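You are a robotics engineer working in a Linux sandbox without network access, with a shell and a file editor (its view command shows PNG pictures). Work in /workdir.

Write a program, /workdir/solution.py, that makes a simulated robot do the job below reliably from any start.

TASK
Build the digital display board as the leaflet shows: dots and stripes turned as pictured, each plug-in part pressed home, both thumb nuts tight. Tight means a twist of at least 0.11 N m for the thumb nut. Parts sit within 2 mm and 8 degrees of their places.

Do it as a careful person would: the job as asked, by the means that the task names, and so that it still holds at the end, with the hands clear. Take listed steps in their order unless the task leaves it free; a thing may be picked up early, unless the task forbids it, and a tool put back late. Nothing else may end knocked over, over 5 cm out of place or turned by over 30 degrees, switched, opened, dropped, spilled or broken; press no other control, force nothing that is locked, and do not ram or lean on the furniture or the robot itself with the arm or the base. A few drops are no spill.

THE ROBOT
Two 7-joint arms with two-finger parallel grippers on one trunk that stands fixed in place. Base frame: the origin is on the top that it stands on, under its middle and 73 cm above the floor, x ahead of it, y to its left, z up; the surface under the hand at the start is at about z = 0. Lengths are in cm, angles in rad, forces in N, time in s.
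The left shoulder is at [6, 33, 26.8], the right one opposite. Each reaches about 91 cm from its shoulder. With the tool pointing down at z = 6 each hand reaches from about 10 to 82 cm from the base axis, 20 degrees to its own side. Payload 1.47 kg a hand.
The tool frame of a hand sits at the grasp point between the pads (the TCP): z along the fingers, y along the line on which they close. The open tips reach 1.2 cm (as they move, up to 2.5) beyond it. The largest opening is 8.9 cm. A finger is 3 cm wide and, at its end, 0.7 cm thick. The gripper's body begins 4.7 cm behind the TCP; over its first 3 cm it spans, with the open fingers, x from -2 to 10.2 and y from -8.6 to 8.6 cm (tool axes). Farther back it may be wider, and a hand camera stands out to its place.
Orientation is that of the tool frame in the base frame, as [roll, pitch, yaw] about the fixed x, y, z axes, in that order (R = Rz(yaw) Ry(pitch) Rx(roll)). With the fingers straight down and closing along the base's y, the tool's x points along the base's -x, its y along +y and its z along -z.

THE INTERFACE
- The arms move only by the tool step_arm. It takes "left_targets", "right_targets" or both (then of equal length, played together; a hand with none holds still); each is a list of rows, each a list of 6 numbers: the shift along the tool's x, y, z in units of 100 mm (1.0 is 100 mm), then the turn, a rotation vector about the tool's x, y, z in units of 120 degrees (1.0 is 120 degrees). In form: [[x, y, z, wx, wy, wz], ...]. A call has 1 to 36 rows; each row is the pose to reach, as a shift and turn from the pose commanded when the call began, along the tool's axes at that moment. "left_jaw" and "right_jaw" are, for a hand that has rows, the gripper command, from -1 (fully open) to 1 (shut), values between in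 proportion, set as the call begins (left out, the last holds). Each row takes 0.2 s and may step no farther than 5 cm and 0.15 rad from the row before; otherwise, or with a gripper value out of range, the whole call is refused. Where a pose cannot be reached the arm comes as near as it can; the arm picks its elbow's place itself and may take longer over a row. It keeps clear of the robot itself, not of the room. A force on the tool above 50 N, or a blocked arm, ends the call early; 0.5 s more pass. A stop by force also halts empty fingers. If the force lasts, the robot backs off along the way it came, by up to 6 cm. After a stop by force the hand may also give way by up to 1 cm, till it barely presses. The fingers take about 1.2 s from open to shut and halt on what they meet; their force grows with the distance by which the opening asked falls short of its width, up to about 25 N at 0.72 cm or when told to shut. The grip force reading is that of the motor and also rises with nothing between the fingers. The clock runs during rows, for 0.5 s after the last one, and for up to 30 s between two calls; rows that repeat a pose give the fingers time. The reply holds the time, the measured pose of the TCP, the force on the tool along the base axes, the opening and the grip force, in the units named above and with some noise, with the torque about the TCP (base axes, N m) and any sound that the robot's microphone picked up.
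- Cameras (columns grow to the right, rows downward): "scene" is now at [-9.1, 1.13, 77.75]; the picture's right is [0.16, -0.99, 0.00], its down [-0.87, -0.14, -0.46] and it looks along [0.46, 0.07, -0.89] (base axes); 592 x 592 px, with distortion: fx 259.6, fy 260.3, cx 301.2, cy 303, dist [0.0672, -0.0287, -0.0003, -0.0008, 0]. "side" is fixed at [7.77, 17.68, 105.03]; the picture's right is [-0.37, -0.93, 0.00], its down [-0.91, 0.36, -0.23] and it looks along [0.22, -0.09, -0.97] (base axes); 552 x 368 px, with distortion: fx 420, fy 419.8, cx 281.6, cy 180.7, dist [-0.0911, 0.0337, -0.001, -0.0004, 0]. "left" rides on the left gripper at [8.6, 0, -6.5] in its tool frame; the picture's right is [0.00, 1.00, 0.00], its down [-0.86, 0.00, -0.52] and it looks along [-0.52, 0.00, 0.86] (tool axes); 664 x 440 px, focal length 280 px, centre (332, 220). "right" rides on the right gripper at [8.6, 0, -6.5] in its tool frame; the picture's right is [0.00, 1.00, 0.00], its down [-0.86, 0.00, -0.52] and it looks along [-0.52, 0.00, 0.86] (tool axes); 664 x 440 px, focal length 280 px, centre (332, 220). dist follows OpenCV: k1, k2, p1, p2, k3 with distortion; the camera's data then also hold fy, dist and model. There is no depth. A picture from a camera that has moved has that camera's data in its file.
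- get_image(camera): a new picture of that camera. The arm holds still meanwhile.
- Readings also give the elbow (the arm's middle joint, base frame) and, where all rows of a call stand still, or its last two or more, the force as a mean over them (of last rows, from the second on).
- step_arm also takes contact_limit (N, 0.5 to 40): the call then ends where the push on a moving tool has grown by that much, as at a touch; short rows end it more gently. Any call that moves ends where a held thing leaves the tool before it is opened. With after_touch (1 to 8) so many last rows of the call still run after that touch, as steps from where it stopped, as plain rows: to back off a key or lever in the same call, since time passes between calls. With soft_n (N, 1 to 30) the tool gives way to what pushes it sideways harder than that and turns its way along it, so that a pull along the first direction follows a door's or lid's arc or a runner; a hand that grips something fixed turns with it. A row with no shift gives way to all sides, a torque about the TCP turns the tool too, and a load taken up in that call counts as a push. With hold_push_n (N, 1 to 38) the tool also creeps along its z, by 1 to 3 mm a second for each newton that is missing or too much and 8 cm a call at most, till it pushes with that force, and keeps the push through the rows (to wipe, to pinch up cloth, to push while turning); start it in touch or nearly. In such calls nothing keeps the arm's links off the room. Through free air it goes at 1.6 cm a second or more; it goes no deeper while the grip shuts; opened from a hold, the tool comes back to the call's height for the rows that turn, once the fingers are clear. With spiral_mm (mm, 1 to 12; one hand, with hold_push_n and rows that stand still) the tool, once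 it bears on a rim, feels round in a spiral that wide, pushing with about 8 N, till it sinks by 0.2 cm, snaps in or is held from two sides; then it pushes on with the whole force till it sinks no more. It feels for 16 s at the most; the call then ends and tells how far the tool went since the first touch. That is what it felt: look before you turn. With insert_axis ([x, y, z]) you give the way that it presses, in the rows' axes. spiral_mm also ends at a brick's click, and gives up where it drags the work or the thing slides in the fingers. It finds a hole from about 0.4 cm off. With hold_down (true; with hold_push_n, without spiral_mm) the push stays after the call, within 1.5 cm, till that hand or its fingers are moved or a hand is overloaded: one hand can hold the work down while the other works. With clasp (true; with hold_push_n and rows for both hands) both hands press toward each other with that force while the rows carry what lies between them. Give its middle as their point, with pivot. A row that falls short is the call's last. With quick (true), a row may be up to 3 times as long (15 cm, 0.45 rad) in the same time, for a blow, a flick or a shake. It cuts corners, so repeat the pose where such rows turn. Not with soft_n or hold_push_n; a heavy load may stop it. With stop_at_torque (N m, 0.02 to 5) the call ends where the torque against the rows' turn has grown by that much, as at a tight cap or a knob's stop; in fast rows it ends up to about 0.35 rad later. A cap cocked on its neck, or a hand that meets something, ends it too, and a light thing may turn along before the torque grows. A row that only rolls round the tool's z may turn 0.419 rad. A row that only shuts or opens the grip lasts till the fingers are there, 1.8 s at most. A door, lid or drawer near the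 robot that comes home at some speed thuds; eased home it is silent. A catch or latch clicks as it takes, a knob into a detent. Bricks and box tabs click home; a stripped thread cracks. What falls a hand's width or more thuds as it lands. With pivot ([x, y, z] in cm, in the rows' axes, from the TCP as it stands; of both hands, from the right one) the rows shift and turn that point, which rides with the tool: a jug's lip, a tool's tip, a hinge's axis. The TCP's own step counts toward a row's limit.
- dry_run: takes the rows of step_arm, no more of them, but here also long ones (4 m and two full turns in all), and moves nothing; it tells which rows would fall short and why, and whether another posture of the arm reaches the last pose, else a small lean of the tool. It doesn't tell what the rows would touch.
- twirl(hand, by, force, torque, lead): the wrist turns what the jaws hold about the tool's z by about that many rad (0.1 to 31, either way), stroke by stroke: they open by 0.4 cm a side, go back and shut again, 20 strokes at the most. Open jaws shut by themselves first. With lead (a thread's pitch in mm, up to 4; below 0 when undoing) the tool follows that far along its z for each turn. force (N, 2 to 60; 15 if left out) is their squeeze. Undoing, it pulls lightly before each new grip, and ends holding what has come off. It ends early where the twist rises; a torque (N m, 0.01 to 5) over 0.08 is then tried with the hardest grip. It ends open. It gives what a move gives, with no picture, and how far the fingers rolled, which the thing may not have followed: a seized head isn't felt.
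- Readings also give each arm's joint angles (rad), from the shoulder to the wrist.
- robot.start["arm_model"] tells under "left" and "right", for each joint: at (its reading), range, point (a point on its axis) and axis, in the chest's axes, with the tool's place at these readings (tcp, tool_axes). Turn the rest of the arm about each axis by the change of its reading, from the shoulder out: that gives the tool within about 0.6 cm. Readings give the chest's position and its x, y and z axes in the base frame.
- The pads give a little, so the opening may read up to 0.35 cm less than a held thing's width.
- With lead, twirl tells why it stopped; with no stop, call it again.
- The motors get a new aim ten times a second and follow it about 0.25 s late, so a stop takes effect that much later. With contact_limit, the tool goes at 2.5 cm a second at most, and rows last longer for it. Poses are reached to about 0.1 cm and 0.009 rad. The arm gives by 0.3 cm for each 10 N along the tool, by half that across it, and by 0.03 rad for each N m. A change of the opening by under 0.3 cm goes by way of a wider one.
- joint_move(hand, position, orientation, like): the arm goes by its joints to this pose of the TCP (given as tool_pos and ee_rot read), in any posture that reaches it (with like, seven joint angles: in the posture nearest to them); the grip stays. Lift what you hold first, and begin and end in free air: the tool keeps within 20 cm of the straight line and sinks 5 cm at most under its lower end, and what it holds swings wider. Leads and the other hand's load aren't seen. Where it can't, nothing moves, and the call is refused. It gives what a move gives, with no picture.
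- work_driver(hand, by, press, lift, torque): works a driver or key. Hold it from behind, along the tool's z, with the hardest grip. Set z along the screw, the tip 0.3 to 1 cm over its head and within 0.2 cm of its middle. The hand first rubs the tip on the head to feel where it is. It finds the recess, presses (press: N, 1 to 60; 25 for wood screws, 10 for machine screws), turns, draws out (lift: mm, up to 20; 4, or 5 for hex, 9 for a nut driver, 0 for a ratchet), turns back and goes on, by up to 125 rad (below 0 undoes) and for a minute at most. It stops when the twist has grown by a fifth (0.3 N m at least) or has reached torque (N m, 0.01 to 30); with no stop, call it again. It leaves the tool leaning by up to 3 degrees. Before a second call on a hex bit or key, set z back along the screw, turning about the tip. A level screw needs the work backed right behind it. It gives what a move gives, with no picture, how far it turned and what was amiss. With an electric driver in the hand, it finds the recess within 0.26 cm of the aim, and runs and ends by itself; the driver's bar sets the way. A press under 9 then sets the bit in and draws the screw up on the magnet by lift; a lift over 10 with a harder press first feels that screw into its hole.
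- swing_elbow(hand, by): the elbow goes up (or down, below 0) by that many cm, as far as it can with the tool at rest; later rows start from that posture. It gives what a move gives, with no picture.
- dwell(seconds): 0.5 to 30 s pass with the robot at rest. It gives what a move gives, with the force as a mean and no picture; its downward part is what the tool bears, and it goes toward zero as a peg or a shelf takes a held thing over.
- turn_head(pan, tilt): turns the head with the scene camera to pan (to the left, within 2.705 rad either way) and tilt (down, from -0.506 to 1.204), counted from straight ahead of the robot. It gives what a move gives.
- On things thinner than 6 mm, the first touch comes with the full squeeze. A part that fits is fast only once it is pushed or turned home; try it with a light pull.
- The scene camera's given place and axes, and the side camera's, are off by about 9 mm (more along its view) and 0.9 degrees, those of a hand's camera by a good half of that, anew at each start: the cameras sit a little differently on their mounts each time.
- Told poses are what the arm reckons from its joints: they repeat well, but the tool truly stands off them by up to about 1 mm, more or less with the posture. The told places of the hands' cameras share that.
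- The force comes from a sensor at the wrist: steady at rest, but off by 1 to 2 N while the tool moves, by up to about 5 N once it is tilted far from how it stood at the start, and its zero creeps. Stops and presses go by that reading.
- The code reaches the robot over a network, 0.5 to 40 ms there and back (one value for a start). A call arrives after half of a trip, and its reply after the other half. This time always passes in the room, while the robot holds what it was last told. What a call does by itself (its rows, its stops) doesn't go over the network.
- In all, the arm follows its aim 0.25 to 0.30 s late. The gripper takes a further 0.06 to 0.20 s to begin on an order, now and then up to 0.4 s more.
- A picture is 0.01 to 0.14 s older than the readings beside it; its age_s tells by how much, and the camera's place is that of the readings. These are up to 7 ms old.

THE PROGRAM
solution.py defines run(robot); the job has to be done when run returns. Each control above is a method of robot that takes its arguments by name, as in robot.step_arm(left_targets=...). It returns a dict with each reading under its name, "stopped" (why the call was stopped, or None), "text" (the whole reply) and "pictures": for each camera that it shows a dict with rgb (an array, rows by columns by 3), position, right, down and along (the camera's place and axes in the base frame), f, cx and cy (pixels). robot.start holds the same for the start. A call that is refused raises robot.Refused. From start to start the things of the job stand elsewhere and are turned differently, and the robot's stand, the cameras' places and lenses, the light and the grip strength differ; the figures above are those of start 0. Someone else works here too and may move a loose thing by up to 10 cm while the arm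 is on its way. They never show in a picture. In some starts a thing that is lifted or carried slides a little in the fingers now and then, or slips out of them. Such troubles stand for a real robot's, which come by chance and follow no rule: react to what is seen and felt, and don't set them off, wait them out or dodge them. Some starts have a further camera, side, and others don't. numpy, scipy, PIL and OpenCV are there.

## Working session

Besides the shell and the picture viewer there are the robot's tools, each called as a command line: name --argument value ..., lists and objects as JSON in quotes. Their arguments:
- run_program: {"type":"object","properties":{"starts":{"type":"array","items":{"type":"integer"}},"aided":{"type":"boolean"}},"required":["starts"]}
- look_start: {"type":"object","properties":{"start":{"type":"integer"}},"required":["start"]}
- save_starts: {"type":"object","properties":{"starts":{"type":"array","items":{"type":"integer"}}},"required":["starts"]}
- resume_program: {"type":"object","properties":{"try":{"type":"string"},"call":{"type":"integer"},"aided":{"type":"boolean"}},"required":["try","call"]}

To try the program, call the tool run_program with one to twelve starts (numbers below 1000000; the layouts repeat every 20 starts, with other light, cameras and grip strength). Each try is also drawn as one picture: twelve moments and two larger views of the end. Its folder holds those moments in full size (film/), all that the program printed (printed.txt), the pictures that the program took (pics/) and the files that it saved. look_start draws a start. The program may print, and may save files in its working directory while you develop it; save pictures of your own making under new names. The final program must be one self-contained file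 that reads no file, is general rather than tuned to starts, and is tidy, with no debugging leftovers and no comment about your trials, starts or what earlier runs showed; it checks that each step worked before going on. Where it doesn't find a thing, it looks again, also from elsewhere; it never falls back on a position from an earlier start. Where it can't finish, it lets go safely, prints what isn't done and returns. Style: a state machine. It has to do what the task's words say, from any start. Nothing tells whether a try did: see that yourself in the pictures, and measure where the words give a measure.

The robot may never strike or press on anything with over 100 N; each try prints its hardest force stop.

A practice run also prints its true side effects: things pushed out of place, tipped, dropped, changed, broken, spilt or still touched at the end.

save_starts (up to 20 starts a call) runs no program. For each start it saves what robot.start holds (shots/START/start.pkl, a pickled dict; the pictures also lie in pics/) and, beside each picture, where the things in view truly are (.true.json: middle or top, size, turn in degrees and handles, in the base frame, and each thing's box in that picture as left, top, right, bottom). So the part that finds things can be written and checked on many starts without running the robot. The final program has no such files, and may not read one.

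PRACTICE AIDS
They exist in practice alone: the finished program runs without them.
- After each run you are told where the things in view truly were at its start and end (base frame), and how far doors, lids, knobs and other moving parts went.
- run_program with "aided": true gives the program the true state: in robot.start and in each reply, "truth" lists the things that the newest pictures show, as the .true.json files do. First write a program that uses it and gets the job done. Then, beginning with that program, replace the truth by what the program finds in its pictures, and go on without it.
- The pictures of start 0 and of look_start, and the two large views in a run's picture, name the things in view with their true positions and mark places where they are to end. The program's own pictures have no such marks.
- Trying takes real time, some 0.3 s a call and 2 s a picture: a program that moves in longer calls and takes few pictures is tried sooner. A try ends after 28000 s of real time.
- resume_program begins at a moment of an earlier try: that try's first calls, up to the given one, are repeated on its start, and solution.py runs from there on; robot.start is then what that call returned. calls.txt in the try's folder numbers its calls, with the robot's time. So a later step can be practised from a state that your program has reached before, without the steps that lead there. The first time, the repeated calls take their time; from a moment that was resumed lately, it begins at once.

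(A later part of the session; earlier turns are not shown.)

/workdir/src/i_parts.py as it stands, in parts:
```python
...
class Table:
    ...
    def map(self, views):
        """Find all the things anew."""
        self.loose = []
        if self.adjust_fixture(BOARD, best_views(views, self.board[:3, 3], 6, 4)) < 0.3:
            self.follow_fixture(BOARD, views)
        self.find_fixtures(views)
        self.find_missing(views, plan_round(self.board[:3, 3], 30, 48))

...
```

run_program --starts '[712,713,714,715,716,717,718,719,720,721,722,723]'

```text
start 712: the program ran to its end; ended at 2906 s after 1595 calls; force stops 0; side effects: none; picture: runs/050_start712/film.png
truly, at the start (base frame, cm): white spacer middle [32.5, -41.9, 0.9], turned 9.0 degrees; red window pane middle [27.1, -31.3, 2.1], turned -94.0 degrees; digit module middle [15.1, 13.5, 0.7], turned 79.0 degrees; digit module middle [34.2, 13.3, 0.7], turned -18.0 degrees; digit module middle [22.0, 26.2, 1.8], turned -148.0 degrees; digit module middle [17.6, 32.0, 1.2], turned -118.0 degrees; colon module middle [22.4, 14.0, 1.5], turned -178.0 degrees; long chip middle [22.4, 41.4, 0.5], turned 177.0 degrees; short chip middle [32.8, 5.3, 0.5], turned 67.0 degrees; blue capacitor middle [26.8, 28.9, 1.6], turned -26.0 degrees; brown capacitor middle [25.9, 34.0, 0.5], turned 70.0 degrees; orange relay middle [11.3, 20.8, 1.0], turned 69.0 degrees; buzzer module middle [13.2, -10.6, 0.8], turned -51.0 degrees; white fuse middle [18.0, -31.2, 2.0], turned -94.0 degrees; red button cap middle [36.6, 2.6, 0.5], turned 6.0 degrees; yellow button cap middle [43.2, -28.3, 0.5], turned -158.0 degrees
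truly, at the end (base frame, cm): coin cell middle [18.7, -6.3, 2.6], turned 90.0 degrees; white spacer middle [26.3, 5.1, 2.4], turned 150.0 degrees; white spacer middle [26.2, -10.7, 2.4], turned -57.0 degrees; red window pane middle [26.3, -2.8, 3.4], turned 90.0 degrees; digit module middle [26.3, 2.4, 2.4], turned -90.0 degrees; digit module middle [26.3, -0.6, 2.4], turned -90.0 degrees; digit module middle [26.3, -5.0, 2.4], turned -90.0 degrees; digit module middle [26.3, -7.9, 2.4], turned -90.0 degrees; colon module middle [26.3, -2.8, 2.4], turned -90.0 degrees; long chip middle [21.8, 2.4, 2.2], turned -90.0 degrees; short chip middle [21.8, -2.4, 2.1], turned -90.0 degrees; blue capacitor middle [21.8, -6.2, 3.0], turned -90.0 degrees; brown capacitor middle [21.8, -9.5, 2.7], turned -92.0 degrees; orange relay middle [18.7, 4.0, 2.7], turned 90.0 degrees; buzzer module middle [18.7, 0.6, 2.4], turned 90.0 degrees; white fuse middle [18.7, -3.0, 2.4], turned -90.0 degrees
digit 3: the part had to be pried loose, and needs a new grip
digit 3: the left arm did not get through: it fell short
colon: the left arm finds no free way to [12.1 14.5  7.3]
brown capacitor: the part slipped out of the fingers
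brown capacitor: the left arm did not get through: stopped in row 1 (left hand): the held thing left the tool; the commanded pose is now the measured one
brown capacitor: the fingers met something on their way down
blue capacitor: the part slipped out of the fingers
blue capacitor: the pins point the wrong way for this grip
buzzer: the pins point the wrong way for this grip
right nut: no nut is in sight
The board is built.

start 713: the program ran to its end; ended at 1970 s after 993 calls; force stops 0; side effects: none; picture: runs/050_start713/film.png
truly, at the start (base frame, cm): coin cell middle [29.7, -42.3, 2.0], turned -96.0 degrees; white spacer middle [25.0, -43.5, 0.9], turned 173.0 degrees; white spacer middle [24.0, -37.0, 0.9], turned 86.0 degrees; red window pane middle [39.2, -38.0, 2.1], turned -96.0 degrees; digit module middle [43.2, -0.1, 0.7], turned 116.0 degrees; digit module middle [22.0, -11.0, 0.7], turned 119.0 degrees; digit module middle [23.5, 22.7, 0.7], turned 108.0 degrees; digit module middle [25.4, 11.4, 0.7], turned 12.0 degrees; colon module middle [43.0, 9.6, 0.7], turned -8.0 degrees; long chip middle [40.6, 24.5, 0.5], turned -175.0 degrees; short chip middle [29.0, 20.7, 1.5], turned 159.0 degrees; blue capacitor middle [45.1, 21.0, 0.7], turned -162.0 degrees; brown capacitor middle [22.4, 4.4, 0.5], turned -87.0 degrees; orange relay middle [36.9, 0.1, 1.0], turned 79.0 degrees; buzzer module middle [46.3, -5.1, 0.8], turned -11.0 degrees; white fuse middle [30.2, -37.5, 2.0], turned -96.0 degrees
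truly, at the end (base frame, cm): coin cell middle [28.7, -16.2, 2.6], turned 90.0 degrees; white spacer middle [36.3, -4.9, 2.4], turned 89.0 degrees; white spacer middle [36.3, -20.6, 2.4], turned 128.0 degrees; red window pane middle [36.3, -12.7, 3.4], turned 90.0 degrees; digit module middle [36.3, -10.6, 2.4], turned -90.0 degrees; digit module middle [36.3, -7.7, 2.4], turned -90.0 degrees; digit module middle [36.3, -17.9, 2.4], turned -90.0 degrees; digit module middle [36.3, -15.0, 2.4], turned -90.0 degrees; colon module middle [36.3, -12.8, 2.4], turned -90.0 degrees; long chip middle [31.8, -7.6, 2.2], turned -90.0 degrees; short chip middle [31.8, -12.4, 2.1], turned -90.0 degrees; blue capacitor middle [31.8, -16.2, 3.0], turned -90.0 degrees; brown capacitor middle [31.8, -19.5, 2.7], turned -87.0 degrees; orange relay middle [28.7, -6.0, 2.7], turned 90.0 degrees; buzzer module middle [28.7, -9.4, 2.4], turned 90.0 degrees; white fuse middle [28.7, -12.8, 2.4], turned 90.0 degrees
buzzer: the pins point the wrong way for this grip
cell: the part does not go in
pane: the part slipped out of the fingers
The board is built.

start 714: the program ran to its end; ended at 1874 s after 955 calls; force stops 0; side effects: none; picture: runs/050_start714/film.png
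truly, at the start (base frame, cm): coin cell middle [28.9, -31.3, 2.0], turned -86.0 degrees; white spacer middle [31.5, -24.8, 1.9], turned 108.0 degrees; white spacer middle [19.9, 0.2, 0.9], turned 47.0 degrees; red window pane middle [37.5, -25.2, 2.1], turned -86.0 degrees; digit module middle [28.2, 42.6, 0.7], turned 103.0 degrees; digit module middle [46.4, 38.4, 0.7], turned 42.0 degrees; digit module middle [42.8, 0.8, 0.7], turned 174.0 degrees; digit module middle [21.8, 35.1, 0.7], turned -31.0 degrees; colon module middle [28.8, 37.7, 0.9], turned 16.0 degrees; long chip middle [25.4, 22.8, 0.5], turned 59.0 degrees; short chip middle [20.3, 10.8, 0.5], turned 148.0 degrees; blue capacitor middle [44.0, 34.8, 0.7], turned -59.0 degrees; brown capacitor middle [22.3, 8.1, 0.5], turned -73.0 degrees; orange relay middle [31.8, 15.6, 0.8], turned 46.0 degrees; buzzer module middle [44.9, 28.1, 0.8], turned 167.0 degrees; white fuse middle [28.5, -26.4, 2.0], turned -86.0 degrees
truly, at the end (base frame, cm): coin cell middle [28.7, -1.3, 2.6], turned 90.0 degrees; white spacer middle [36.3, 10.2, 2.4], turned -62.0 degrees; white spacer middle [36.4, -5.7, 2.4], turned 61.0 degrees; red window pane middle [36.3, 2.3, 3.4], turned -90.0 degrees; digit module middle [36.3, 0.0, 2.4], turned -90.0 degrees; digit module middle [36.3, 7.3, 2.4], turned -90.0 degrees; digit module middle [36.3, 4.4, 2.4], turned -90.0 degrees; digit module middle [36.3, -2.9, 2.4], turned -90.0 degrees; colon module middle [36.3, 2.2, 2.4], turned -90.0 degrees; long chip middle [31.8, 7.5, 2.2], turned -90.0 degrees; short chip middle [31.8, 2.7, 2.1], turned -90.0 degrees; blue capacitor middle [31.8, -1.2, 3.0], turned -92.0 degrees; brown capacitor middle [31.8, -4.6, 2.7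], turned -87.0 degrees; orange relay middle [28.7, 9.1, 2.7], turned -90.0 degrees; buzzer module middle [28.7, 5.6, 2.4], turned 90.0 degrees; white fuse middle [28.7, 2.1, 2.4], turned 90.0 degrees
brown capacitor: the pins point the wrong way for this grip
buzzer: the pins point the wrong way for this grip
The board is built.

start 715: the program ran to its end; ended at 2471 s after 1287 calls; force stops 0; side effects: none; picture: runs/050_start715/film.png
truly, at the start (base frame, cm): coin cell middle [25.9, -40.5, 2.0], turned -89.0 degrees; white spacer middle [11.3, -9.9, 0.9], turned -176.0 degrees; white spacer middle [13.0, -24.6, 0.9], turned -138.0 degrees; red window pane middle [34.8, -35.0, 2.1], turned -89.0 degrees; digit module middle [34.0, 5.9, 1.2], turned -141.0 degrees; digit module middle [15.6, 8.1, 0.7], turned 35.0 degrees; digit module middle [37.4, 30.1, 0.7], turned -47.0 degrees; digit module middle [19.3, 14.4, 0.7], turned -23.0 degrees; colon module middle [43.3, 20.1, 0.7], turned 163.0 degrees; long chip middle [44.9, 26.7, 0.5], turned 6.0 degrees; short chip middle [43.6, -5.5, 0.5], turned -55.0 degrees; blue capacitor middle [37.2, -9.4, 0.7], turned 115.0 degrees; brown capacitor middle [32.4, 33.3, 0.5], turned -59.0 degrees; orange relay middle [37.1, -16.3, 1.0], turned -63.0 degrees; buzzer module middle [17.6, -18.2, 0.8], turned 158.0 degrees; white fuse middle [25.8, -35.6, 2.0], turned -89.0 degrees
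truly, at the end (base frame, cm): coin cell middle [23.7, -11.1, 2.6], turned 90.0 degrees; white spacer middle [31.3, 0.2, 2.4], turned -20.0 degrees; white spacer middle [31.3, -15.6, 2.4], turned 119.0 degrees; red window pane middle [31.3, -7.7, 3.4], turned -90.0 degrees; digit module middle [31.3, -12.8, 2.4], turned -90.0 degrees; digit module middle [31.3, -2.6, 2.4], turned -90.0 degrees; digit module middle [31.3, -5.5, 2.4], turned -90.0 degrees; digit module middle [31.3, -9.9, 2.4], turned -90.0 degrees; colon module middle [31.3, -7.7, 2.4], turned -90.0 degrees; long chip middle [26.8, -2.5, 2.2], turned -90.0 degrees; short chip middle [26.8, -7.4, 2.1], turned -90.0 degrees; blue capacitor middle [26.8, -11.2, 3.0], turned -90.0 degrees; brown capacitor middle [26.8, -14.6, 2.7], turned -89.0 degrees; orange relay middle [23.7, -0.9, 2.7], turned 90.0 degrees; buzzer module middle [23.7, -4.4, 2.4], turned -89.0 degrees; white fuse middle [23.7, -7.8, 2.4], turned 90.0 degrees
digit 3: the part slipped out of the fingers
digit 4: the right arm finds no free way to [ 19.9 -14.5   7.6]
blue capacitor: the part slipped out of the fingers
blue capacitor: the pins point the wrong way for this grip
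solution.py:1299: UserWarning: Gimbal lock detected. Setting third angle to zero since it is not possible to uniquely determine all angles.
  return any(map(self._swing, [*postures, *[path[-1] for path in paths[good] if self._safe(path)]]))
buzzer: the pins point the wrong way for this grip
buzzer: the pins point the wrong way for this grip
The board is built.

start 716: the program ran to its end; ended at 2752 s after 1419 calls; force stops 0; side effects: none; picture: runs/050_start716/film.png
truly, at the start (base frame, cm): coin cell middle [19.8, -38.6, 2.0], turned -90.0 degrees; white spacer middle [9.0, -11.2, 0.9], turned -59.0 degrees; white spacer middle [40.1, -46.9, 0.9], turned 89.0 degrees; red window pane middle [28.8, -33.2, 2.1], turned -90.0 degrees; digit module middle [29.6, 5.7, 0.7], turned -66.0 degrees; digit module middle [33.9, -5.8, 0.7], turned -107.0 degrees; digit module middle [27.7, 33.1, 0.7], turned -55.0 degrees; digit module middle [12.3, 12.8, 0.7], turned 160.0 degrees; colon module middle [35.5, 30.1, 0.7], turned -80.0 degrees; long chip middle [36.9, 16.4, 0.5], turned 64.0 degrees; short chip middle [6.2, -5.9, 0.5], turned -21.0 degrees; blue capacitor middle [15.0, 23.8, 0.7], turned -98.0 degrees; brown capacitor middle [10.8, -19.4, 0.5], turned 164.0 degrees; orange relay middle [33.9, -13.3, 1.0], turned 176.0 degrees; buzzer module middle [15.1, -20.4, 0.8], turned -54.0 degrees; white fuse middle [19.7, -33.7, 2.0], turned -90.0 degrees
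truly, at the end (base frame, cm): coin cell middle [18.7, -11.2, 2.6], turned 90.0 degrees; white spacer middle [26.3, -15.7, 2.4], turned -136.0 degrees; white spacer middle [26.3, 0.2, 2.4], turned -112.0 degrees; red window pane middle [26.3, -7.7, 3.4], turned 90.0 degrees; digit module middle [26.3, -5.6, 2.4], turned -90.0 degrees; digit module middle [26.3, -12.9, 2.4], turned -90.0 degrees; digit module middle [26.3, -10.0, 2.4], turned -90.0 degrees; digit module middle [26.3, -2.6, 2.4], turned -90.0 degrees; colon module middle [26.3, -7.8, 2.4], turned -90.0 degrees; long chip middle [21.8, -2.6, 2.2], turned -90.0 degrees; short chip middle [21.8, -7.4, 2.1], turned -90.0 degrees; blue capacitor middle [21.8, -11.2, 3.0], turned -90.0 degrees; brown capacitor middle [21.8, -14.5, 2.7], turned -89.0 degrees; orange relay middle [18.7, -1.0, 2.7], turned -90.0 degrees; buzzer module middle [18.7, -4.3, 2.4], turned -90.0 degrees; white fuse middle [18.7, -7.8, 2.4], turned 90.0 degrees
brown capacitor: the part slipped out of the fingers
buzzer: the left arm finds no free way to [ 17.2 -18.7   7.7]
buzzer: the pins point the wrong way for this grip
left nut: the part slipped out of the fingers
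The board is built.

start 717: the program ran to its end; ended at 2302 s after 1174 calls; force stops 0; side effects: none; picture: runs/050_start717/film.png
truly, at the start (base frame, cm): coin cell middle [21.3, -30.8, 2.0], turned -106.0 degrees; white spacer middle [47.2, -2.9, 0.9], turned -91.0 degrees; white spacer middle [23.9, -17.3, 1.9], turned 96.0 degrees; red window pane middle [31.4, -28.2, 2.1], turned -106.0 degrees; digit module middle [43.6, 39.9, 0.7], turned -13.0 degrees; digit module middle [30.5, 38.9, 0.7], turned 23.0 degrees; digit module middle [32.4, 14.8, 0.9], turned -174.0 degrees; digit module middle [43.5, 25.0, 0.7], turned -91.0 degrees; colon module middle [20.4, 9.4, 0.7], turned 97.0 degrees; long chip middle [42.5, 32.1, 1.1], turned 32.0 degrees; short chip middle [45.8, 6.4, 0.5], turned 27.0 degrees; blue capacitor middle [35.3, 38.6, 0.7], turned -9.0 degrees; brown capacitor middle [34.7, 27.5, 2.2], turned -177.0 degrees; orange relay middle [23.3, 24.7, 1.0], turned -55.0 degrees; buzzer module middle [22.1, 33.3, 0.8], turned 58.0 degrees; white fuse middle [22.6, -26.1, 2.0], turned -106.0 degrees
truly, at the end (base frame, cm): coin cell middle [28.7, -1.3, 2.5], turned -90.0 degrees; white spacer middle [36.3, -5.7, 2.4], turned -164.0 degrees; white spacer middle [36.3, 10.2, 2.4], turned -80.0 degrees; red window pane middle [36.2, 2.3, 3.4], turned -90.0 degrees; digit module middle [36.3, 7.3, 2.4], turned -90.0 degrees; digit module middle [36.3, 0.0, 2.4], turned -90.0 degrees; digit module middle [36.3, 4.4, 2.4], turned -90.0 degrees; digit module middle [36.3, -2.9, 2.4], turned -90.0 degrees; colon module middle [36.3, 2.2, 2.4], turned -90.0 degrees; long chip middle [31.8, 7.4, 2.2], turned -90.0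 degrees; short chip middle [31.8, 2.6, 2.1], turned -90.0 degrees; blue capacitor middle [31.8, -1.2, 3.0], turned -90.0 degrees; orange relay middle [28.7, 9.1, 2.7], turned 90.0 degrees; buzzer module middle [28.7, 5.6, 2.4], turned -90.0 degrees; white fuse middle [28.7, 2.2, 2.4], turned -90.0 degrees; red button cap middle [28.7, -3.9, 2.5], turned -160.0 degrees
brown capacitor: the part had to be pried loose, and needs a new grip
brown capacitor: the pins point the wrong way for this grip
blue capacitor: the pins point the wrong way for this grip
blue capacitor: the pins point the wrong way for this grip
The board is built.

start 718: the program ran to its end; ended at 1778 s after 872 calls; force stops 0; side effects: none; picture: runs/050_start718/film.png
truly, at the start (base frame, cm): coin cell middle [29.8, -38.6, 2.0], turned -90.0 degrees; white spacer middle [30.2, -42.2, 1.9], turned -138.0 degrees; white spacer middle [48.0, -10.7, 0.9], turned -59.0 degrees; red window pane middle [38.8, -33.2, 2.1], turned -90.0 degrees; digit module middle [31.0, 31.6, 0.7], turned 124.0 degrees; digit module middle [21.3, 6.2, 0.7], turned -114.0 degrees; digit module middle [41.9, 3.0, 0.7], turned -12.0 degrees; digit module middle [25.5, 24.0, 0.7], turned 81.0 degrees; colon module middle [24.0, 19.4, 0.7], turned -26.0 degrees; long chip middle [34.3, 12.7, 1.5], turned 24.0 degrees; short chip middle [10.2, -0.9, 0.5], turned -177.0 degrees; blue capacitor middle [24.6, -6.1, 0.6], turned 44.0 degrees; brown capacitor middle [34.8, -22.3, 0.5], turned 179.0 degrees; orange relay middle [45.8, 16.9, 1.0], turned 114.0 degrees; buzzer module middle [47.5, 22.0, 0.8], turned -162.0 degrees; white fuse middle [29.7, -33.7, 2.0], turned -90.0 degrees
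truly, at the end (base frame, cm): coin cell middle [28.7, -11.3, 2.6], turned 90.0 degrees; white spacer middle [36.3, 0.2, 2.4], turned 43.0 degrees; white spacer middle [36.3, -15.7, 2.4], turned 43.0 degrees; red window pane middle [36.3, -7.7, 3.4], turned -90.0 degrees; digit module middle [36.3, -5.6, 2.4], turned -90.0 degrees; digit module middle [36.3, -2.7, 2.4], turned -90.0 degrees; digit module middle [36.3, -10.0, 2.4], turned -90.0 degrees; digit module middle [36.3, -12.9, 2.4], turned -90.0 degrees; colon module middle [36.3, -7.7, 2.4], turned 90.0 degrees; long chip middle [31.8, -2.6, 2.2], turned -90.0 degrees; short chip middle [31.8, -7.4, 2.1], turned -90.0 degrees; blue capacitor middle [31.8, -11.2, 3.0], turned -89.0 degrees; brown capacitor middle [31.8, -14.6, 2.7], turned -89.0 degrees; orange relay middle [28.7, -1.0, 2.7], turned -90.0 degrees; buzzer module middle [28.7, -4.4, 2.4], turned 90.0 degrees; white fuse middle [28.7, -7.8, 2.4], turned 90.0 degrees
buzzer: the pins point the wrong way for this grip
The board is built.

start 719: the program ran to its end; ended at 1770 s after 1018 calls; force stops 0; side effects: none; picture: runs/050_start719/film.png
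truly, at the start (base frame, cm): coin cell middle [19.8, -37.4, 2.0], turned -101.0 degrees; white spacer middle [51.1, -28.4, 0.9], turned -64.0 degrees; white spacer middle [21.5, -11.2, 0.9], turned -156.0 degrees; red window pane middle [29.7, -33.9, 2.1], turned -101.0 degrees; digit module middle [30.7, 31.7, 0.7], turned -40.0 degrees; digit module middle [44.5, -3.7, 0.7], turned 175.0 degrees; digit module middle [37.1, 32.1, 0.7], turned -71.0 degrees; digit module middle [35.7, 6.1, 0.7], turned 6.0 degrees; colon module middle [24.6, -1.5, 0.7], turned -173.0 degrees; long chip middle [16.5, 2.3, 0.5], turned 14.0 degrees; short chip middle [18.7, 6.5, 0.5], turned 34.0 degrees; blue capacitor middle [39.1, 28.2, 0.6], turned -98.0 degrees; brown capacitor middle [40.7, -11.9, 0.5], turned -2.0 degrees; orange relay middle [42.5, 23.3, 1.0], turned -167.0 degrees; buzzer module middle [26.0, 29.6, 0.8], turned 40.0 degrees; white fuse middle [20.7, -32.6, 2.0], turned -101.0 degrees
truly, at the end (base frame, cm): coin cell middle [19.8, -37.4, 2.0], turned -101.0 degrees; white spacer middle [51.1, -28.4, 0.9], turned -64.0 degrees; white spacer middle [21.5, -11.2, 0.9], turned -156.0 degrees; red window pane middle [29.7, -33.9, 2.1], turned -101.0 degrees; digit module middle [35.8, -7.8, 2.0], turned -87.0 degrees; digit module middle [35.7, -4.9, 1.8], turned -87.0 degrees; digit module middle [36.1, -12.2, 2.3], turned -87.0 degrees; digit module middle [36.2, -15.1, 2.5], turned -87.0 degrees; colon module middle [35.9, -10.0, 2.1], turned -87.0 degrees; long chip middle [31.2, -5.0, 1.6], turned -87.0 degrees; short chip middle [31.4, -9.9, 1.9], turned -87.0 degrees; blue capacitor middle [39.1, 28.2, 0.6], turned -98.0 degrees; brown capacitor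 middle [20.6, 17.7, 0.5], turned 0.0 degrees; orange relay middle [42.5, 23.3, 1.0], turned -167.0 degrees; buzzer module middle [26.0, 29.6, 0.8], turned 40.0 degrees; white fuse middle [20.7, -32.6, 2.0], turned -101.0 degrees
brown capacitor: the pins point the wrong way for this grip
brown capacitor: the left arm finds no free way to [ 31.2 -12.5   8.2]
brown capacitor: the stripe does not point to the left
brown capacitor: the part is stuck fast
brown capacitor: the part is stuck fast
brown capacitor: the part does not go in
brown capacitor: the part does not go in
brown capacitor: the pins point the wrong way for this grip
brown capacitor: the part does not go in
Not done: brown capacitor, blue capacitor, buzzer, relay, fuse, cell, red cap, yellow cap, left spacer, right spacer, pane, left nut, right nut

start 720: the program ran to its end; ended at 1704 s after 875 calls; force stops 0; side effects: none; picture: runs/050_start720/film.png
truly, at the start (base frame, cm): coin cell middle [29.8, -28.6, 2.0], turned -90.0 degrees; white spacer middle [18.3, 11.7, 0.9], turned -7.0 degrees; white spacer middle [11.2, -3.2, 0.9], turned -91.0 degrees; red window pane middle [38.8, -23.3, 2.1], turned -90.0 degrees; digit module middle [40.1, 38.7, 0.7], turned 132.0 degrees; digit module middle [30.6, 32.3, 1.8], turned 131.0 degrees; digit module middle [31.3, 44.1, 0.7], turned 129.0 degrees; digit module middle [22.3, 16.5, 0.7], turned 103.0 degrees; colon module middle [46.2, 40.4, 0.7], turned 153.0 degrees; long chip middle [19.3, 21.4, 0.5], turned -153.0 degrees; short chip middle [44.6, 12.4, 0.5], turned 86.0 degrees; blue capacitor middle [25.1, 36.6, 0.7], turned -178.0 degrees; brown capacitor middle [23.9, 9.3, 0.5], turned 118.0 degrees; orange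 relay middle [31.7, 37.8, 1.0], turned 57.0 degrees; buzzer module middle [45.2, 5.3, 0.8], turned -37.0 degrees; white fuse middle [29.7, -23.7, 2.0], turned -90.0 degrees
truly, at the end (base frame, cm): coin cell middle [28.7, -1.3, 2.6], turned -90.0 degrees; white spacer middle [36.3, -5.6, 2.4], turned -176.0 degrees; red window pane middle [36.3, 2.2, 3.4], turned -90.0 degrees; digit module middle [36.3, -2.9, 2.4], turned -90.0 degrees; digit module middle [36.3, 0.0, 2.4], turned -90.0 degrees; digit module middle [36.3, 4.4, 2.4], turned -90.0 degrees; digit module middle [36.3, 7.4, 2.4], turned -90.0 degrees; colon module middle [36.3, 2.2, 2.4], turned -90.0 degrees; long chip middle [31.8, 7.5, 2.2], turned -90.0 degrees; short chip middle [31.8, 2.7, 2.1], turned -90.0 degrees; blue capacitor middle [31.8, -1.2, 3.0], turned -90.0 degrees; brown capacitor middle [31.8, -4.5, 2.7], turned -90.0 degrees; orange relay middle [28.7, 9.0, 2.7], turned 90.0 degrees; buzzer module middle [28.7, 5.6, 2.4], turned 90.0 degrees; white fuse middle [28.7, 2.0, 2.4], turned 90.0 degrees; red button cap middle [28.7, -3.9, 2.5], turned 68.0 degrees
buzzer: the pins point the wrong way for this grip
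The board is built.

start 721: the program ran to its end; ended at 1898 s after 970 calls; force stops 0; side effects: none; picture: runs/050_start721/film.png
truly, at the start (base frame, cm): coin cell middle [24.8, -33.6, 2.0], turned -90.0 degrees; white spacer middle [26.0, -38.9, 0.9], turned -79.0 degrees; white spacer middle [29.4, -42.0, 0.9], turned 77.0 degrees; red window pane middle [33.8, -28.3, 2.1], turned -90.0 degrees; digit module middle [34.1, 33.9, 0.7], turned 66.0 degrees; digit module middle [40.3, 33.0, 0.7], turned -16.0 degrees; digit module middle [40.5, -4.2, 0.7], turned -143.0 degrees; digit module middle [20.7, 24.7, 0.8], turned 116.0 degrees; colon module middle [23.4, 10.5, 0.7], turned -121.0 degrees; long chip middle [35.5, 11.7, 0.8], turned -37.0 degrees; short chip middle [17.5, -8.7, 0.5], turned 46.0 degrees; blue capacitor middle [17.3, 10.0, 0.6], turned 128.0 degrees; brown capacitor middle [14.5, 20.2, 0.5], turned -10.0 degrees; orange relay middle [43.6, 21.7, 1.0], turned 55.0 degrees; buzzer module middle [18.5, 16.6, 0.8], turned 12.0 degrees; white fuse middle [24.7, -28.7, 2.0], turned -90.0 degrees
truly, at the end (base frame, cm): coin cell middle [23.7, -6.3, 2.6], turned 91.0 degrees; white spacer middle [31.3, -10.6, 2.4], turned 95.0 degrees; white spacer middle [31.3, 5.2, 2.4], turned -104.0 degrees; red window pane middle [31.3, -2.8, 3.4], turned -90.0 degrees; digit module middle [31.3, -0.6, 2.4], turned -90.0 degrees; digit module middle [31.3, -5.0, 2.4], turned -90.0 degrees; digit module middle [31.3, 2.3, 2.4], turned -90.0 degrees; digit module middle [31.3, -7.8, 2.4], turned -90.0 degrees; colon module middle [31.3, -2.8, 2.4], turned -90.0 degrees; long chip middle [26.8, 2.4, 2.2], turned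 -90.0 degrees; short chip middle [26.8, -2.4, 2.1], turned -90.0 degrees; blue capacitor middle [26.8, -6.2, 3.0], turned -90.0 degrees; brown capacitor middle [26.8, -9.6, 2.7], turned -89.0 degrees; orange relay middle [23.7, 4.0, 2.7], turned -90.0 degrees; buzzer module middle [23.7, 0.6, 2.4], turned -90.0 degrees; white fuse middle [23.7, -3.0, 2.4], turned 90.0 degrees
brown capacitor: the right arm finds no free way to [16.1 17.7  7.7]
The board is built.

start 722: the program ran to its end; ended at 2798 s after 1449 calls; force stops 0; side effects: none; picture: runs/050_start722/film.png
truly, at the start (base frame, cm): coin cell middle [19.8, -38.6, 2.0], turned -90.0 degrees; white spacer middle [33.5, -9.0, 0.9], turned -105.0 degrees; white spacer middle [33.6, -20.2, 0.9], turned -118.0 degrees; red window pane middle [28.8, -33.2, 2.1], turned -90.0 degrees; digit module middle [11.8, 13.6, 0.7], turned -40.0 degrees; digit module middle [32.7, 10.0, 0.9], turned -173.0 degrees; digit module middle [23.8, 14.2, 1.8], turned -176.0 degrees; digit module middle [30.5, 29.4, 0.7], turned 174.0 degrees; colon module middle [17.5, 32.2, 0.7], turned -112.0 degrees; long chip middle [39.4, 18.7, 0.5], turned -15.0 degrees; short chip middle [13.3, 6.9, 0.5], turned -94.0 degrees; blue capacitor middle [25.0, 28.1, 0.7], turned 84.0 degrees; brown capacitor middle [19.0, -22.3, 0.5], turned 62.0 degrees; orange relay middle [14.3, 19.2, 0.8], turned 59.0 degrees; buzzer module middle [35.5, 4.1, 0.8], turned 94.0 degrees; white fuse middle [19.7, -33.7, 2.0], turned -90.0 degrees
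truly, at the end (base frame, cm): coin cell middle [18.7, -11.3, 2.6], turned 90.0 degrees; white spacer middle [26.3, 0.1, 2.4], turned 18.0 degrees; white spacer middle [26.3, -15.7, 2.4], turned -170.0 degrees; red window pane middle [26.3, -7.7, 3.4], turned 90.0 degrees; digit module middle [26.3, -9.9, 2.4], turned -90.0 degrees; digit module middle [26.3, -12.9, 2.4], turned -90.0 degrees; digit module middle [26.3, -2.7, 2.4], turned -90.0 degrees; digit module middle [26.3, -5.6, 2.4], turned -90.0 degrees; colon module middle [26.3, -7.8, 2.4], turned -90.0 degrees; long chip middle [21.8, -2.6, 2.2], turned -90.0 degrees; short chip middle [21.8, -7.4, 2.1], turned -90.0 degrees; blue capacitor middle [21.8, -11.2, 3.0], turned -91.0 degrees; brown capacitor middle [21.8, -14.5, 2.7], turned -89.0 degrees; orange relay middle [18.7, -1.0, 2.7], turned 90.0 degrees; buzzer module middle [18.7, -4.3, 2.4], turned -90.0 degrees; white fuse middle [18.7, -7.9, 2.4], turned 90.0 degrees
buzzer: the pins point the wrong way for this grip
buzzer: the fingers met something on their way down
buzzer: the pins point the wrong way for this grip
The board is built.

start 723: the program ran to its end; ended at 1446 s after 850 calls; force stops 0; side effects: d buzzer on the floor; picture: runs/050_start723/film.png
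truly, at the start (base frame, cm): coin cell middle [19.5, -40.9, 2.0], turned -93.0 degrees; white spacer middle [41.9, -26.2, 0.9], turned 58.0 degrees; white spacer middle [40.0, -31.4, 0.9], turned -131.0 degrees; red window pane middle [28.8, -36.0, 2.1], turned -93.0 degrees; digit module middle [28.1, 21.8, 1.8], turned -40.0 degrees; digit module middle [43.0, -0.4, 0.7], turned -9.0 degrees; digit module middle [21.4, 4.2, 0.7], turned 91.0 degrees; digit module middle [22.2, -4.5, 0.7], turned -155.0 degrees; colon module middle [43.3, 6.1, 0.7], turned -29.0 degrees; long chip middle [36.5, 36.1, 0.5], turned 41.0 degrees; short chip middle [13.2, 16.9, 0.5], turned -46.0 degrees; blue capacitor middle [24.1, 11.1, 0.6], turned 75.0 degrees; brown capacitor middle [42.9, 12.3, 0.5], turned 97.0 degrees; orange relay middle [22.9, 26.4, 1.0], turned 29.0 degrees; buzzer module middle [46.2, -18.1, 0.8], turned 142.0 degrees; white fuse middle [19.7, -36.0, 2.0], turned -93.0 degrees
truly, at the end (base frame, cm): coin cell middle [19.5, -40.9, 2.0], turned -93.0 degrees; white spacer middle [41.9, -26.2, 0.9], turned 58.0 degrees; white spacer middle [40.0, -31.4, 0.9], turned -131.0 degrees; red window pane middle [28.8, -36.0, 2.1], turned -93.0 degrees; digit module middle [36.3, -12.9, 2.4], turned -89.0 degrees; digit module middle [36.3, -2.7, 2.4], turned -90.0 degrees; digit module middle [36.3, -10.0, 2.4], turned -90.0 degrees; digit module middle [36.3, -5.6, 2.4], turned -90.0 degrees; colon module middle [36.3, -7.8, 2.4], turned -90.0 degrees; long chip middle [31.8, -2.6, 2.1], turned -90.0 degrees; short chip middle [31.8, -7.3, 2.1], turned -90.0 degrees; blue capacitor middle [31.8, -11.1, 3.0], turned -90.0 degrees; brown capacitor middle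 [31.8, -14.5, 2.7], turned -90.0 degrees; orange relay middle [22.9, 26.4, 1.0], turned 29.0 degrees; buzzer module middle [-22.3, -45.8, -72.2], turned -105.0 degrees; white fuse middle [19.7, -36.0, 2.0], turned -93.0 degrees
digit 3: the part slipped out of the fingers
long chip: the part slipped out of the fingers
long chip: the left arm did not get through: stopped in row 1 (left hand): the held thing left the tool; the commanded pose is now the measured one
long chip: the left arm finds no free way to [41.5 34.   7.2]
buzzer: the part slipped out of the fingers
buzzer: the right arm did not get through: stopped in row 1 (right hand): the held thing left the tool; the commanded pose is now the measured one
buzzer: the fingers met something on their way down
buzzer: the fingers met something on their way down
buzzer: the fingers met something on their way down
buzzer: the part slipped out of the fingers
buzzer: no buzzer is in sight
buzzer: no buzzer is in sight
buzzer: no buzzer is in sight
Not done: buzzer, relay, fuse, cell, red cap, yellow cap, left spacer, right spacer, pane, left nut, right nut
```

```bash
cd /workdir; cp solution.py final_v1.py; ls runs/050_start719; head -3 runs/050_start719/calls.txt; wc -l runs/050_start719/calls.txt; ls runs/050_start719/pics | grep png | sort -n | tr '\n' ' ' | sed 's/.png//g' | cut -c1-2500
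```

```text
calls.txt
film
film.png
pics
printed.txt
solution.py
1 5.0 s step_arm
2 7.2 s step_arm
3 8.2 s step_arm
1018 runs/050_start719/calls.txt
000_left 000_right 000_scene 000_side 005_left 009_left 013_left 016_left 019_left 021_left 023_left 028_left 030_left 035_left 046_right 050_right 054_right 057_right 060_right 062_right 064_right 067_right 069_right 071_right 080_left 082_left 088_left 100_left 107_left 109_left 111_left 118_left 125_left 132_left 134_left 137_left 141_left 148_left 155_left 164_left 166_left 170_left 178_left 185_left 187_left 189_left 193_left 200_left 207_left 210_left 212_left 224_left 231_left 238_left 240_left 242_left 246_left 253_left 259_left 265_right 267_right 274_left 290_right 292_right 299_left 310_left 312_left 315_left 317_left 321_left 359_left 361_left 371_left 384_right 386_right 388_right 393_right 403_right 438_left 441_left 451_right 463_right 465_right 467_right 469_right 471_right 473_right 485_left 504_left 506_left 515_left 526_right 528_right 530_right 532_right 543_right 574_right 576_right 589_right 600_left 602_left 604_left 614_left 616_left 631_right 639_right 645_right 647_right 653_left 655_left 660_left 682_left 684_left 688_left 711_left 713_left 717_left 737_right 739_right 741_right 743_right 753_right 770_left 791_left 793_left 797_left 816_left 818_left 827_left 839_right 842_right 844_right 846_right 856_right 872_left 899_left 901_left 911_left 931_right 933_right 935_right 937_right 948_right 981_left 983_left 993_left 1015_right 1017_right 1019_right 1023_right 1033_right 1050_left 1074_left 1076_left 
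```

View /workdir/runs/050_start719/film.png

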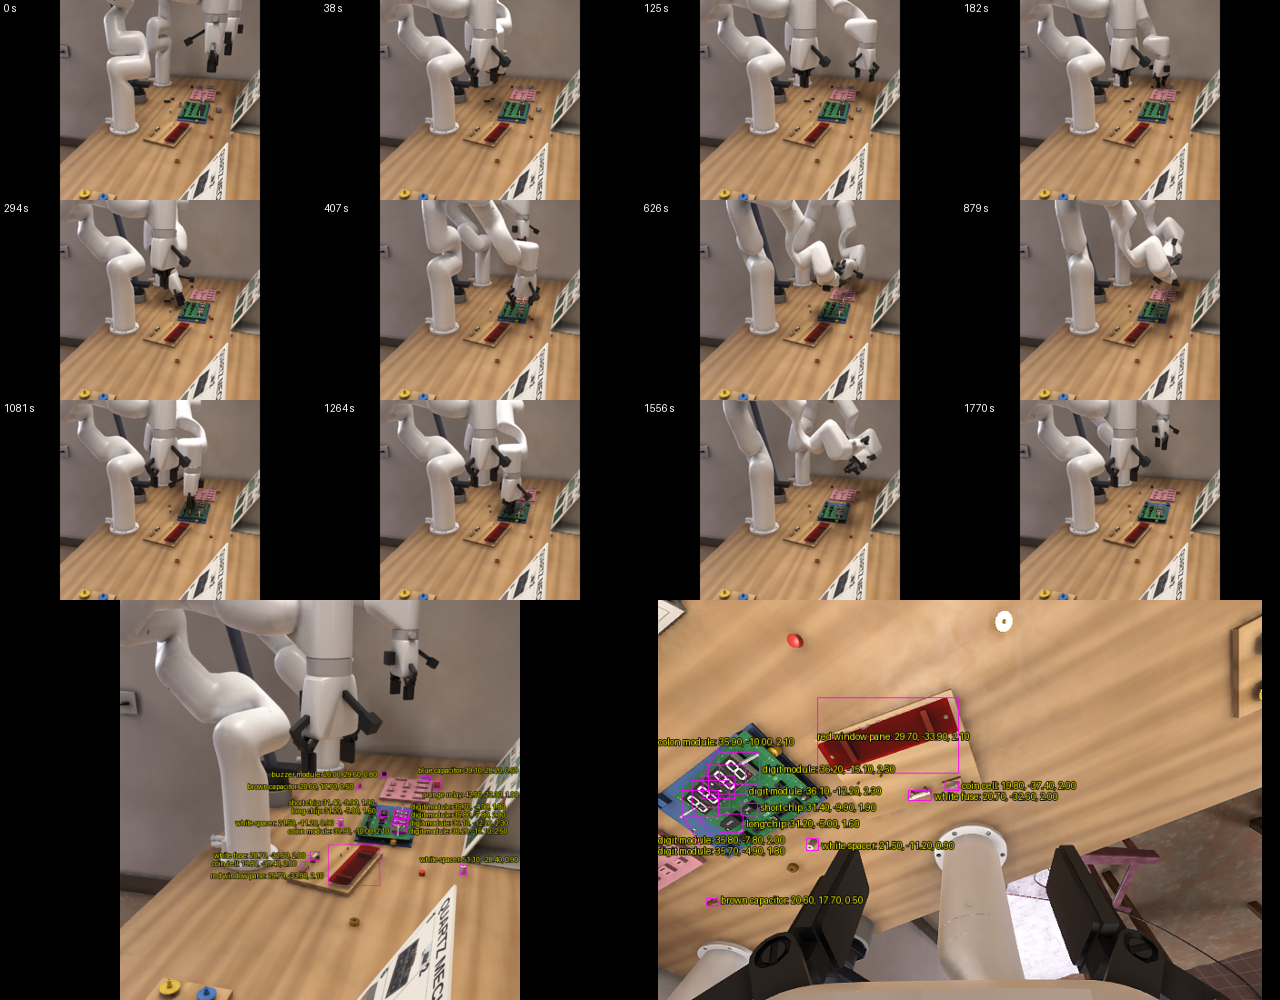

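```bash
cd /workdir; cat > exp/mont.py <<'E'
import sys,cv2,numpy as np
d=sys.argv[1]; cols=int(sys.argv[2]); w=int(sys.argv[3]); T=[]
for n in sys.argv[4:]:
    n,*box=n.split(':'); im=cv2.imread(f'/workdir/runs/{d}/pics/{n}.png')
    if box: x,y,r=map(int,box[0].split(',')); im=cv2.getRectSubPix(im,(3*r,2*r),(x,y))
    im=cv2.resize(im,(w,w*2//3),interpolation=cv2.INTER_CUBIC); im=(255*(im/255)**.75).astype(np.uint8); cv2.putText(im,n,(4,16),0,.55,(0,255,255),2); T.append(im)
while len(T)%cols: T.append(0*T[0])
cv2.imwrite('/workdir/v/m.png',np.vstack([np.hstack(T[i:i+cols]) for i in range(0,len(T),cols)]))
E
python3 exp/mont.py 050_start719 3 520 526_right 528_right 530_right 532_right 543_right 574_right 576_right 589_right 600_left 602_left 604_left 614_left 616_left 631_right 639_right
```

```text
(no output)
```

View /workdir/v/m.png

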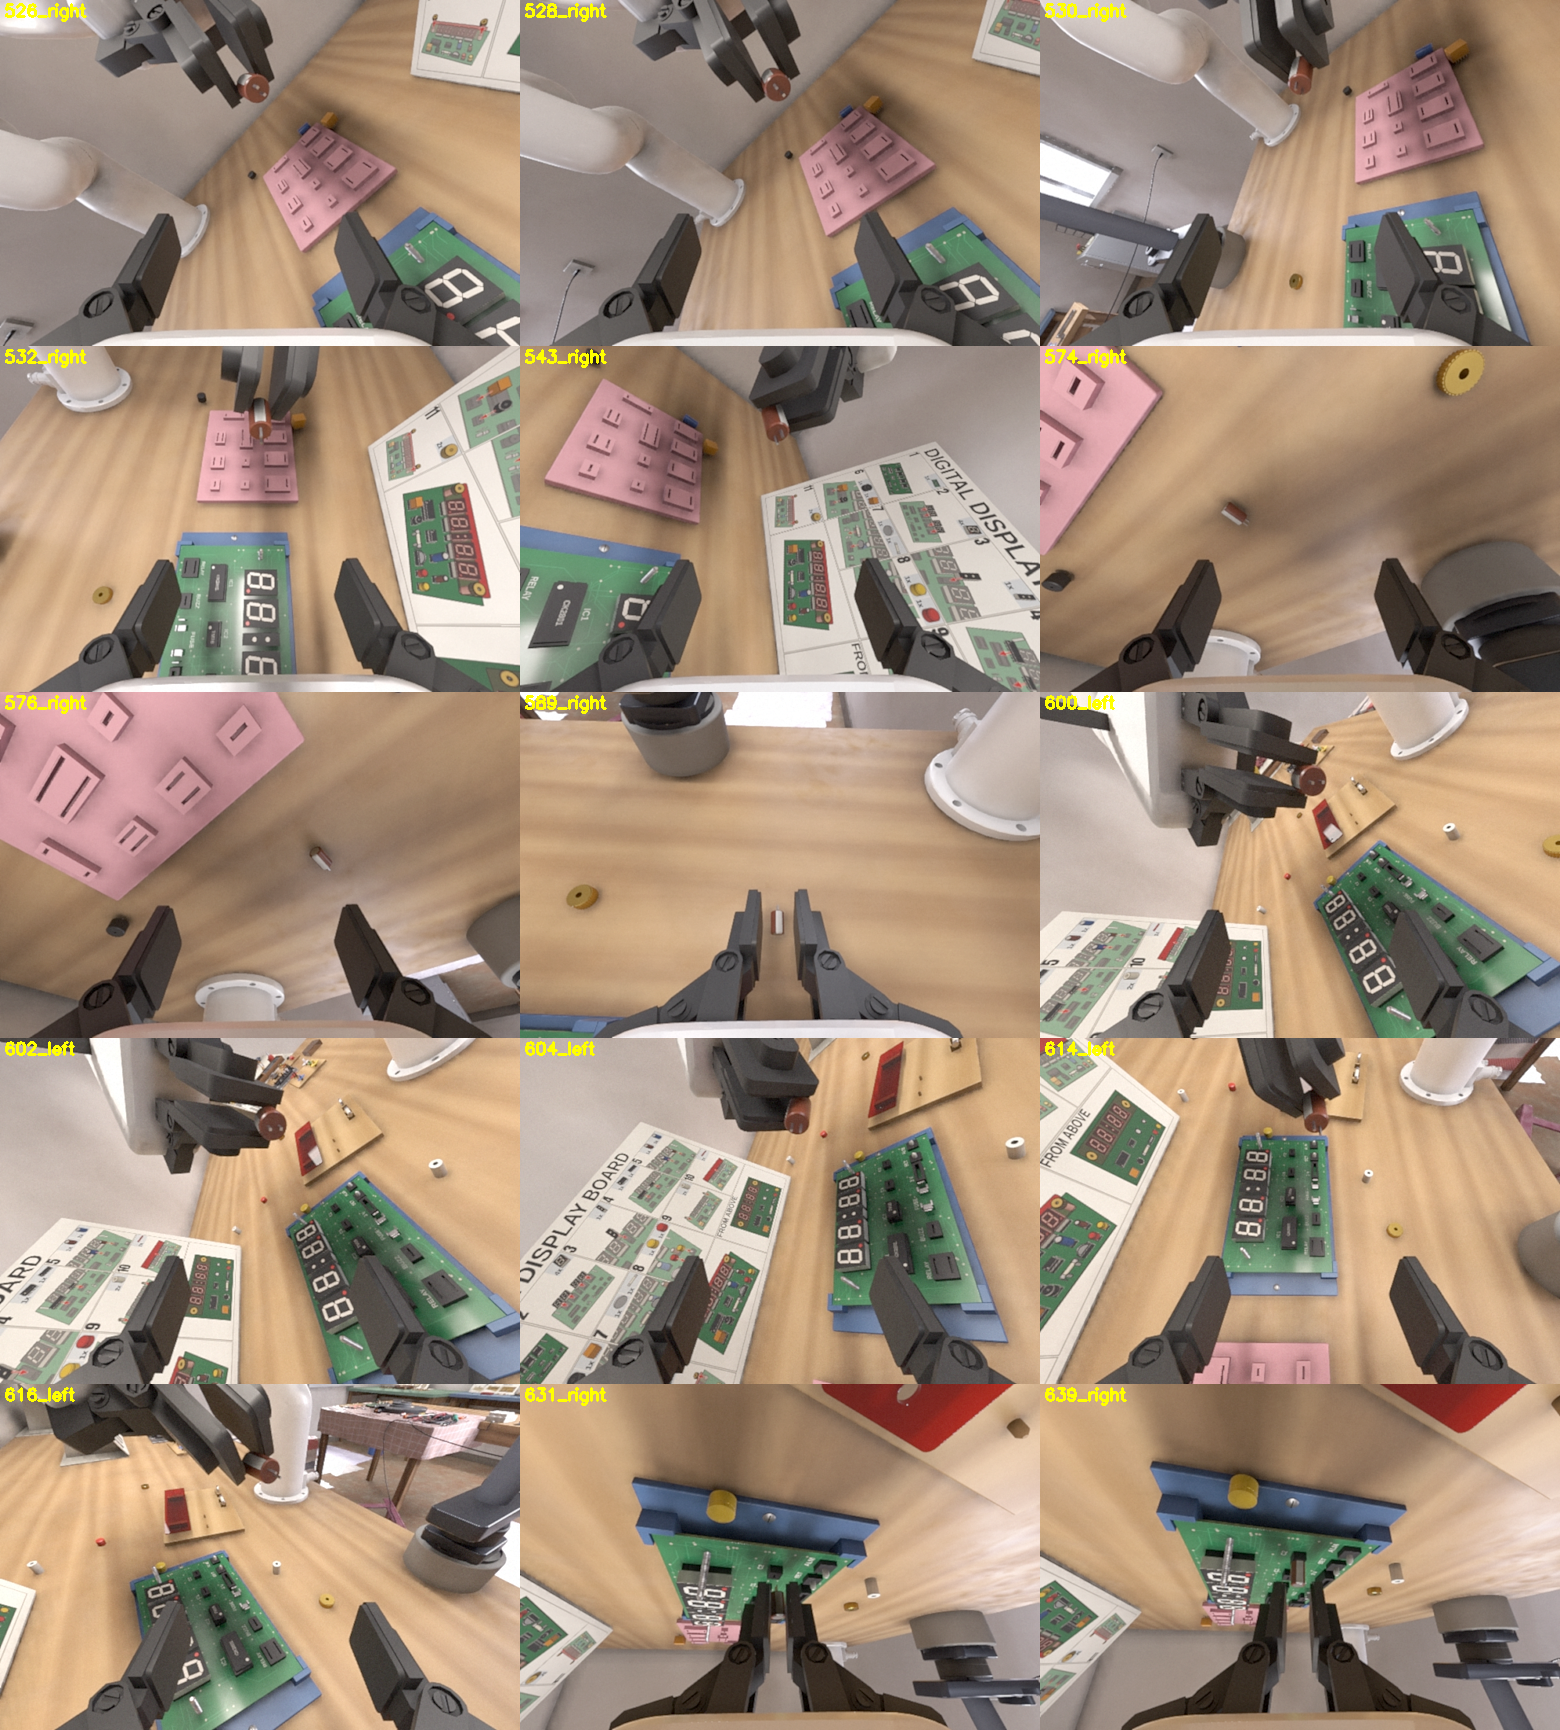

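```bash
cd /workdir; python3 exp/mont.py 050_start719 3 520 600_left:345,112,45 602_left:345,112,45 604_left:355,95,45 614_left:355,100,45 616_left:335,105,45 639_right:330,240,50 645_right 647_right 653_left 655_left 660_left 682_left
```

```text
(no output)
```

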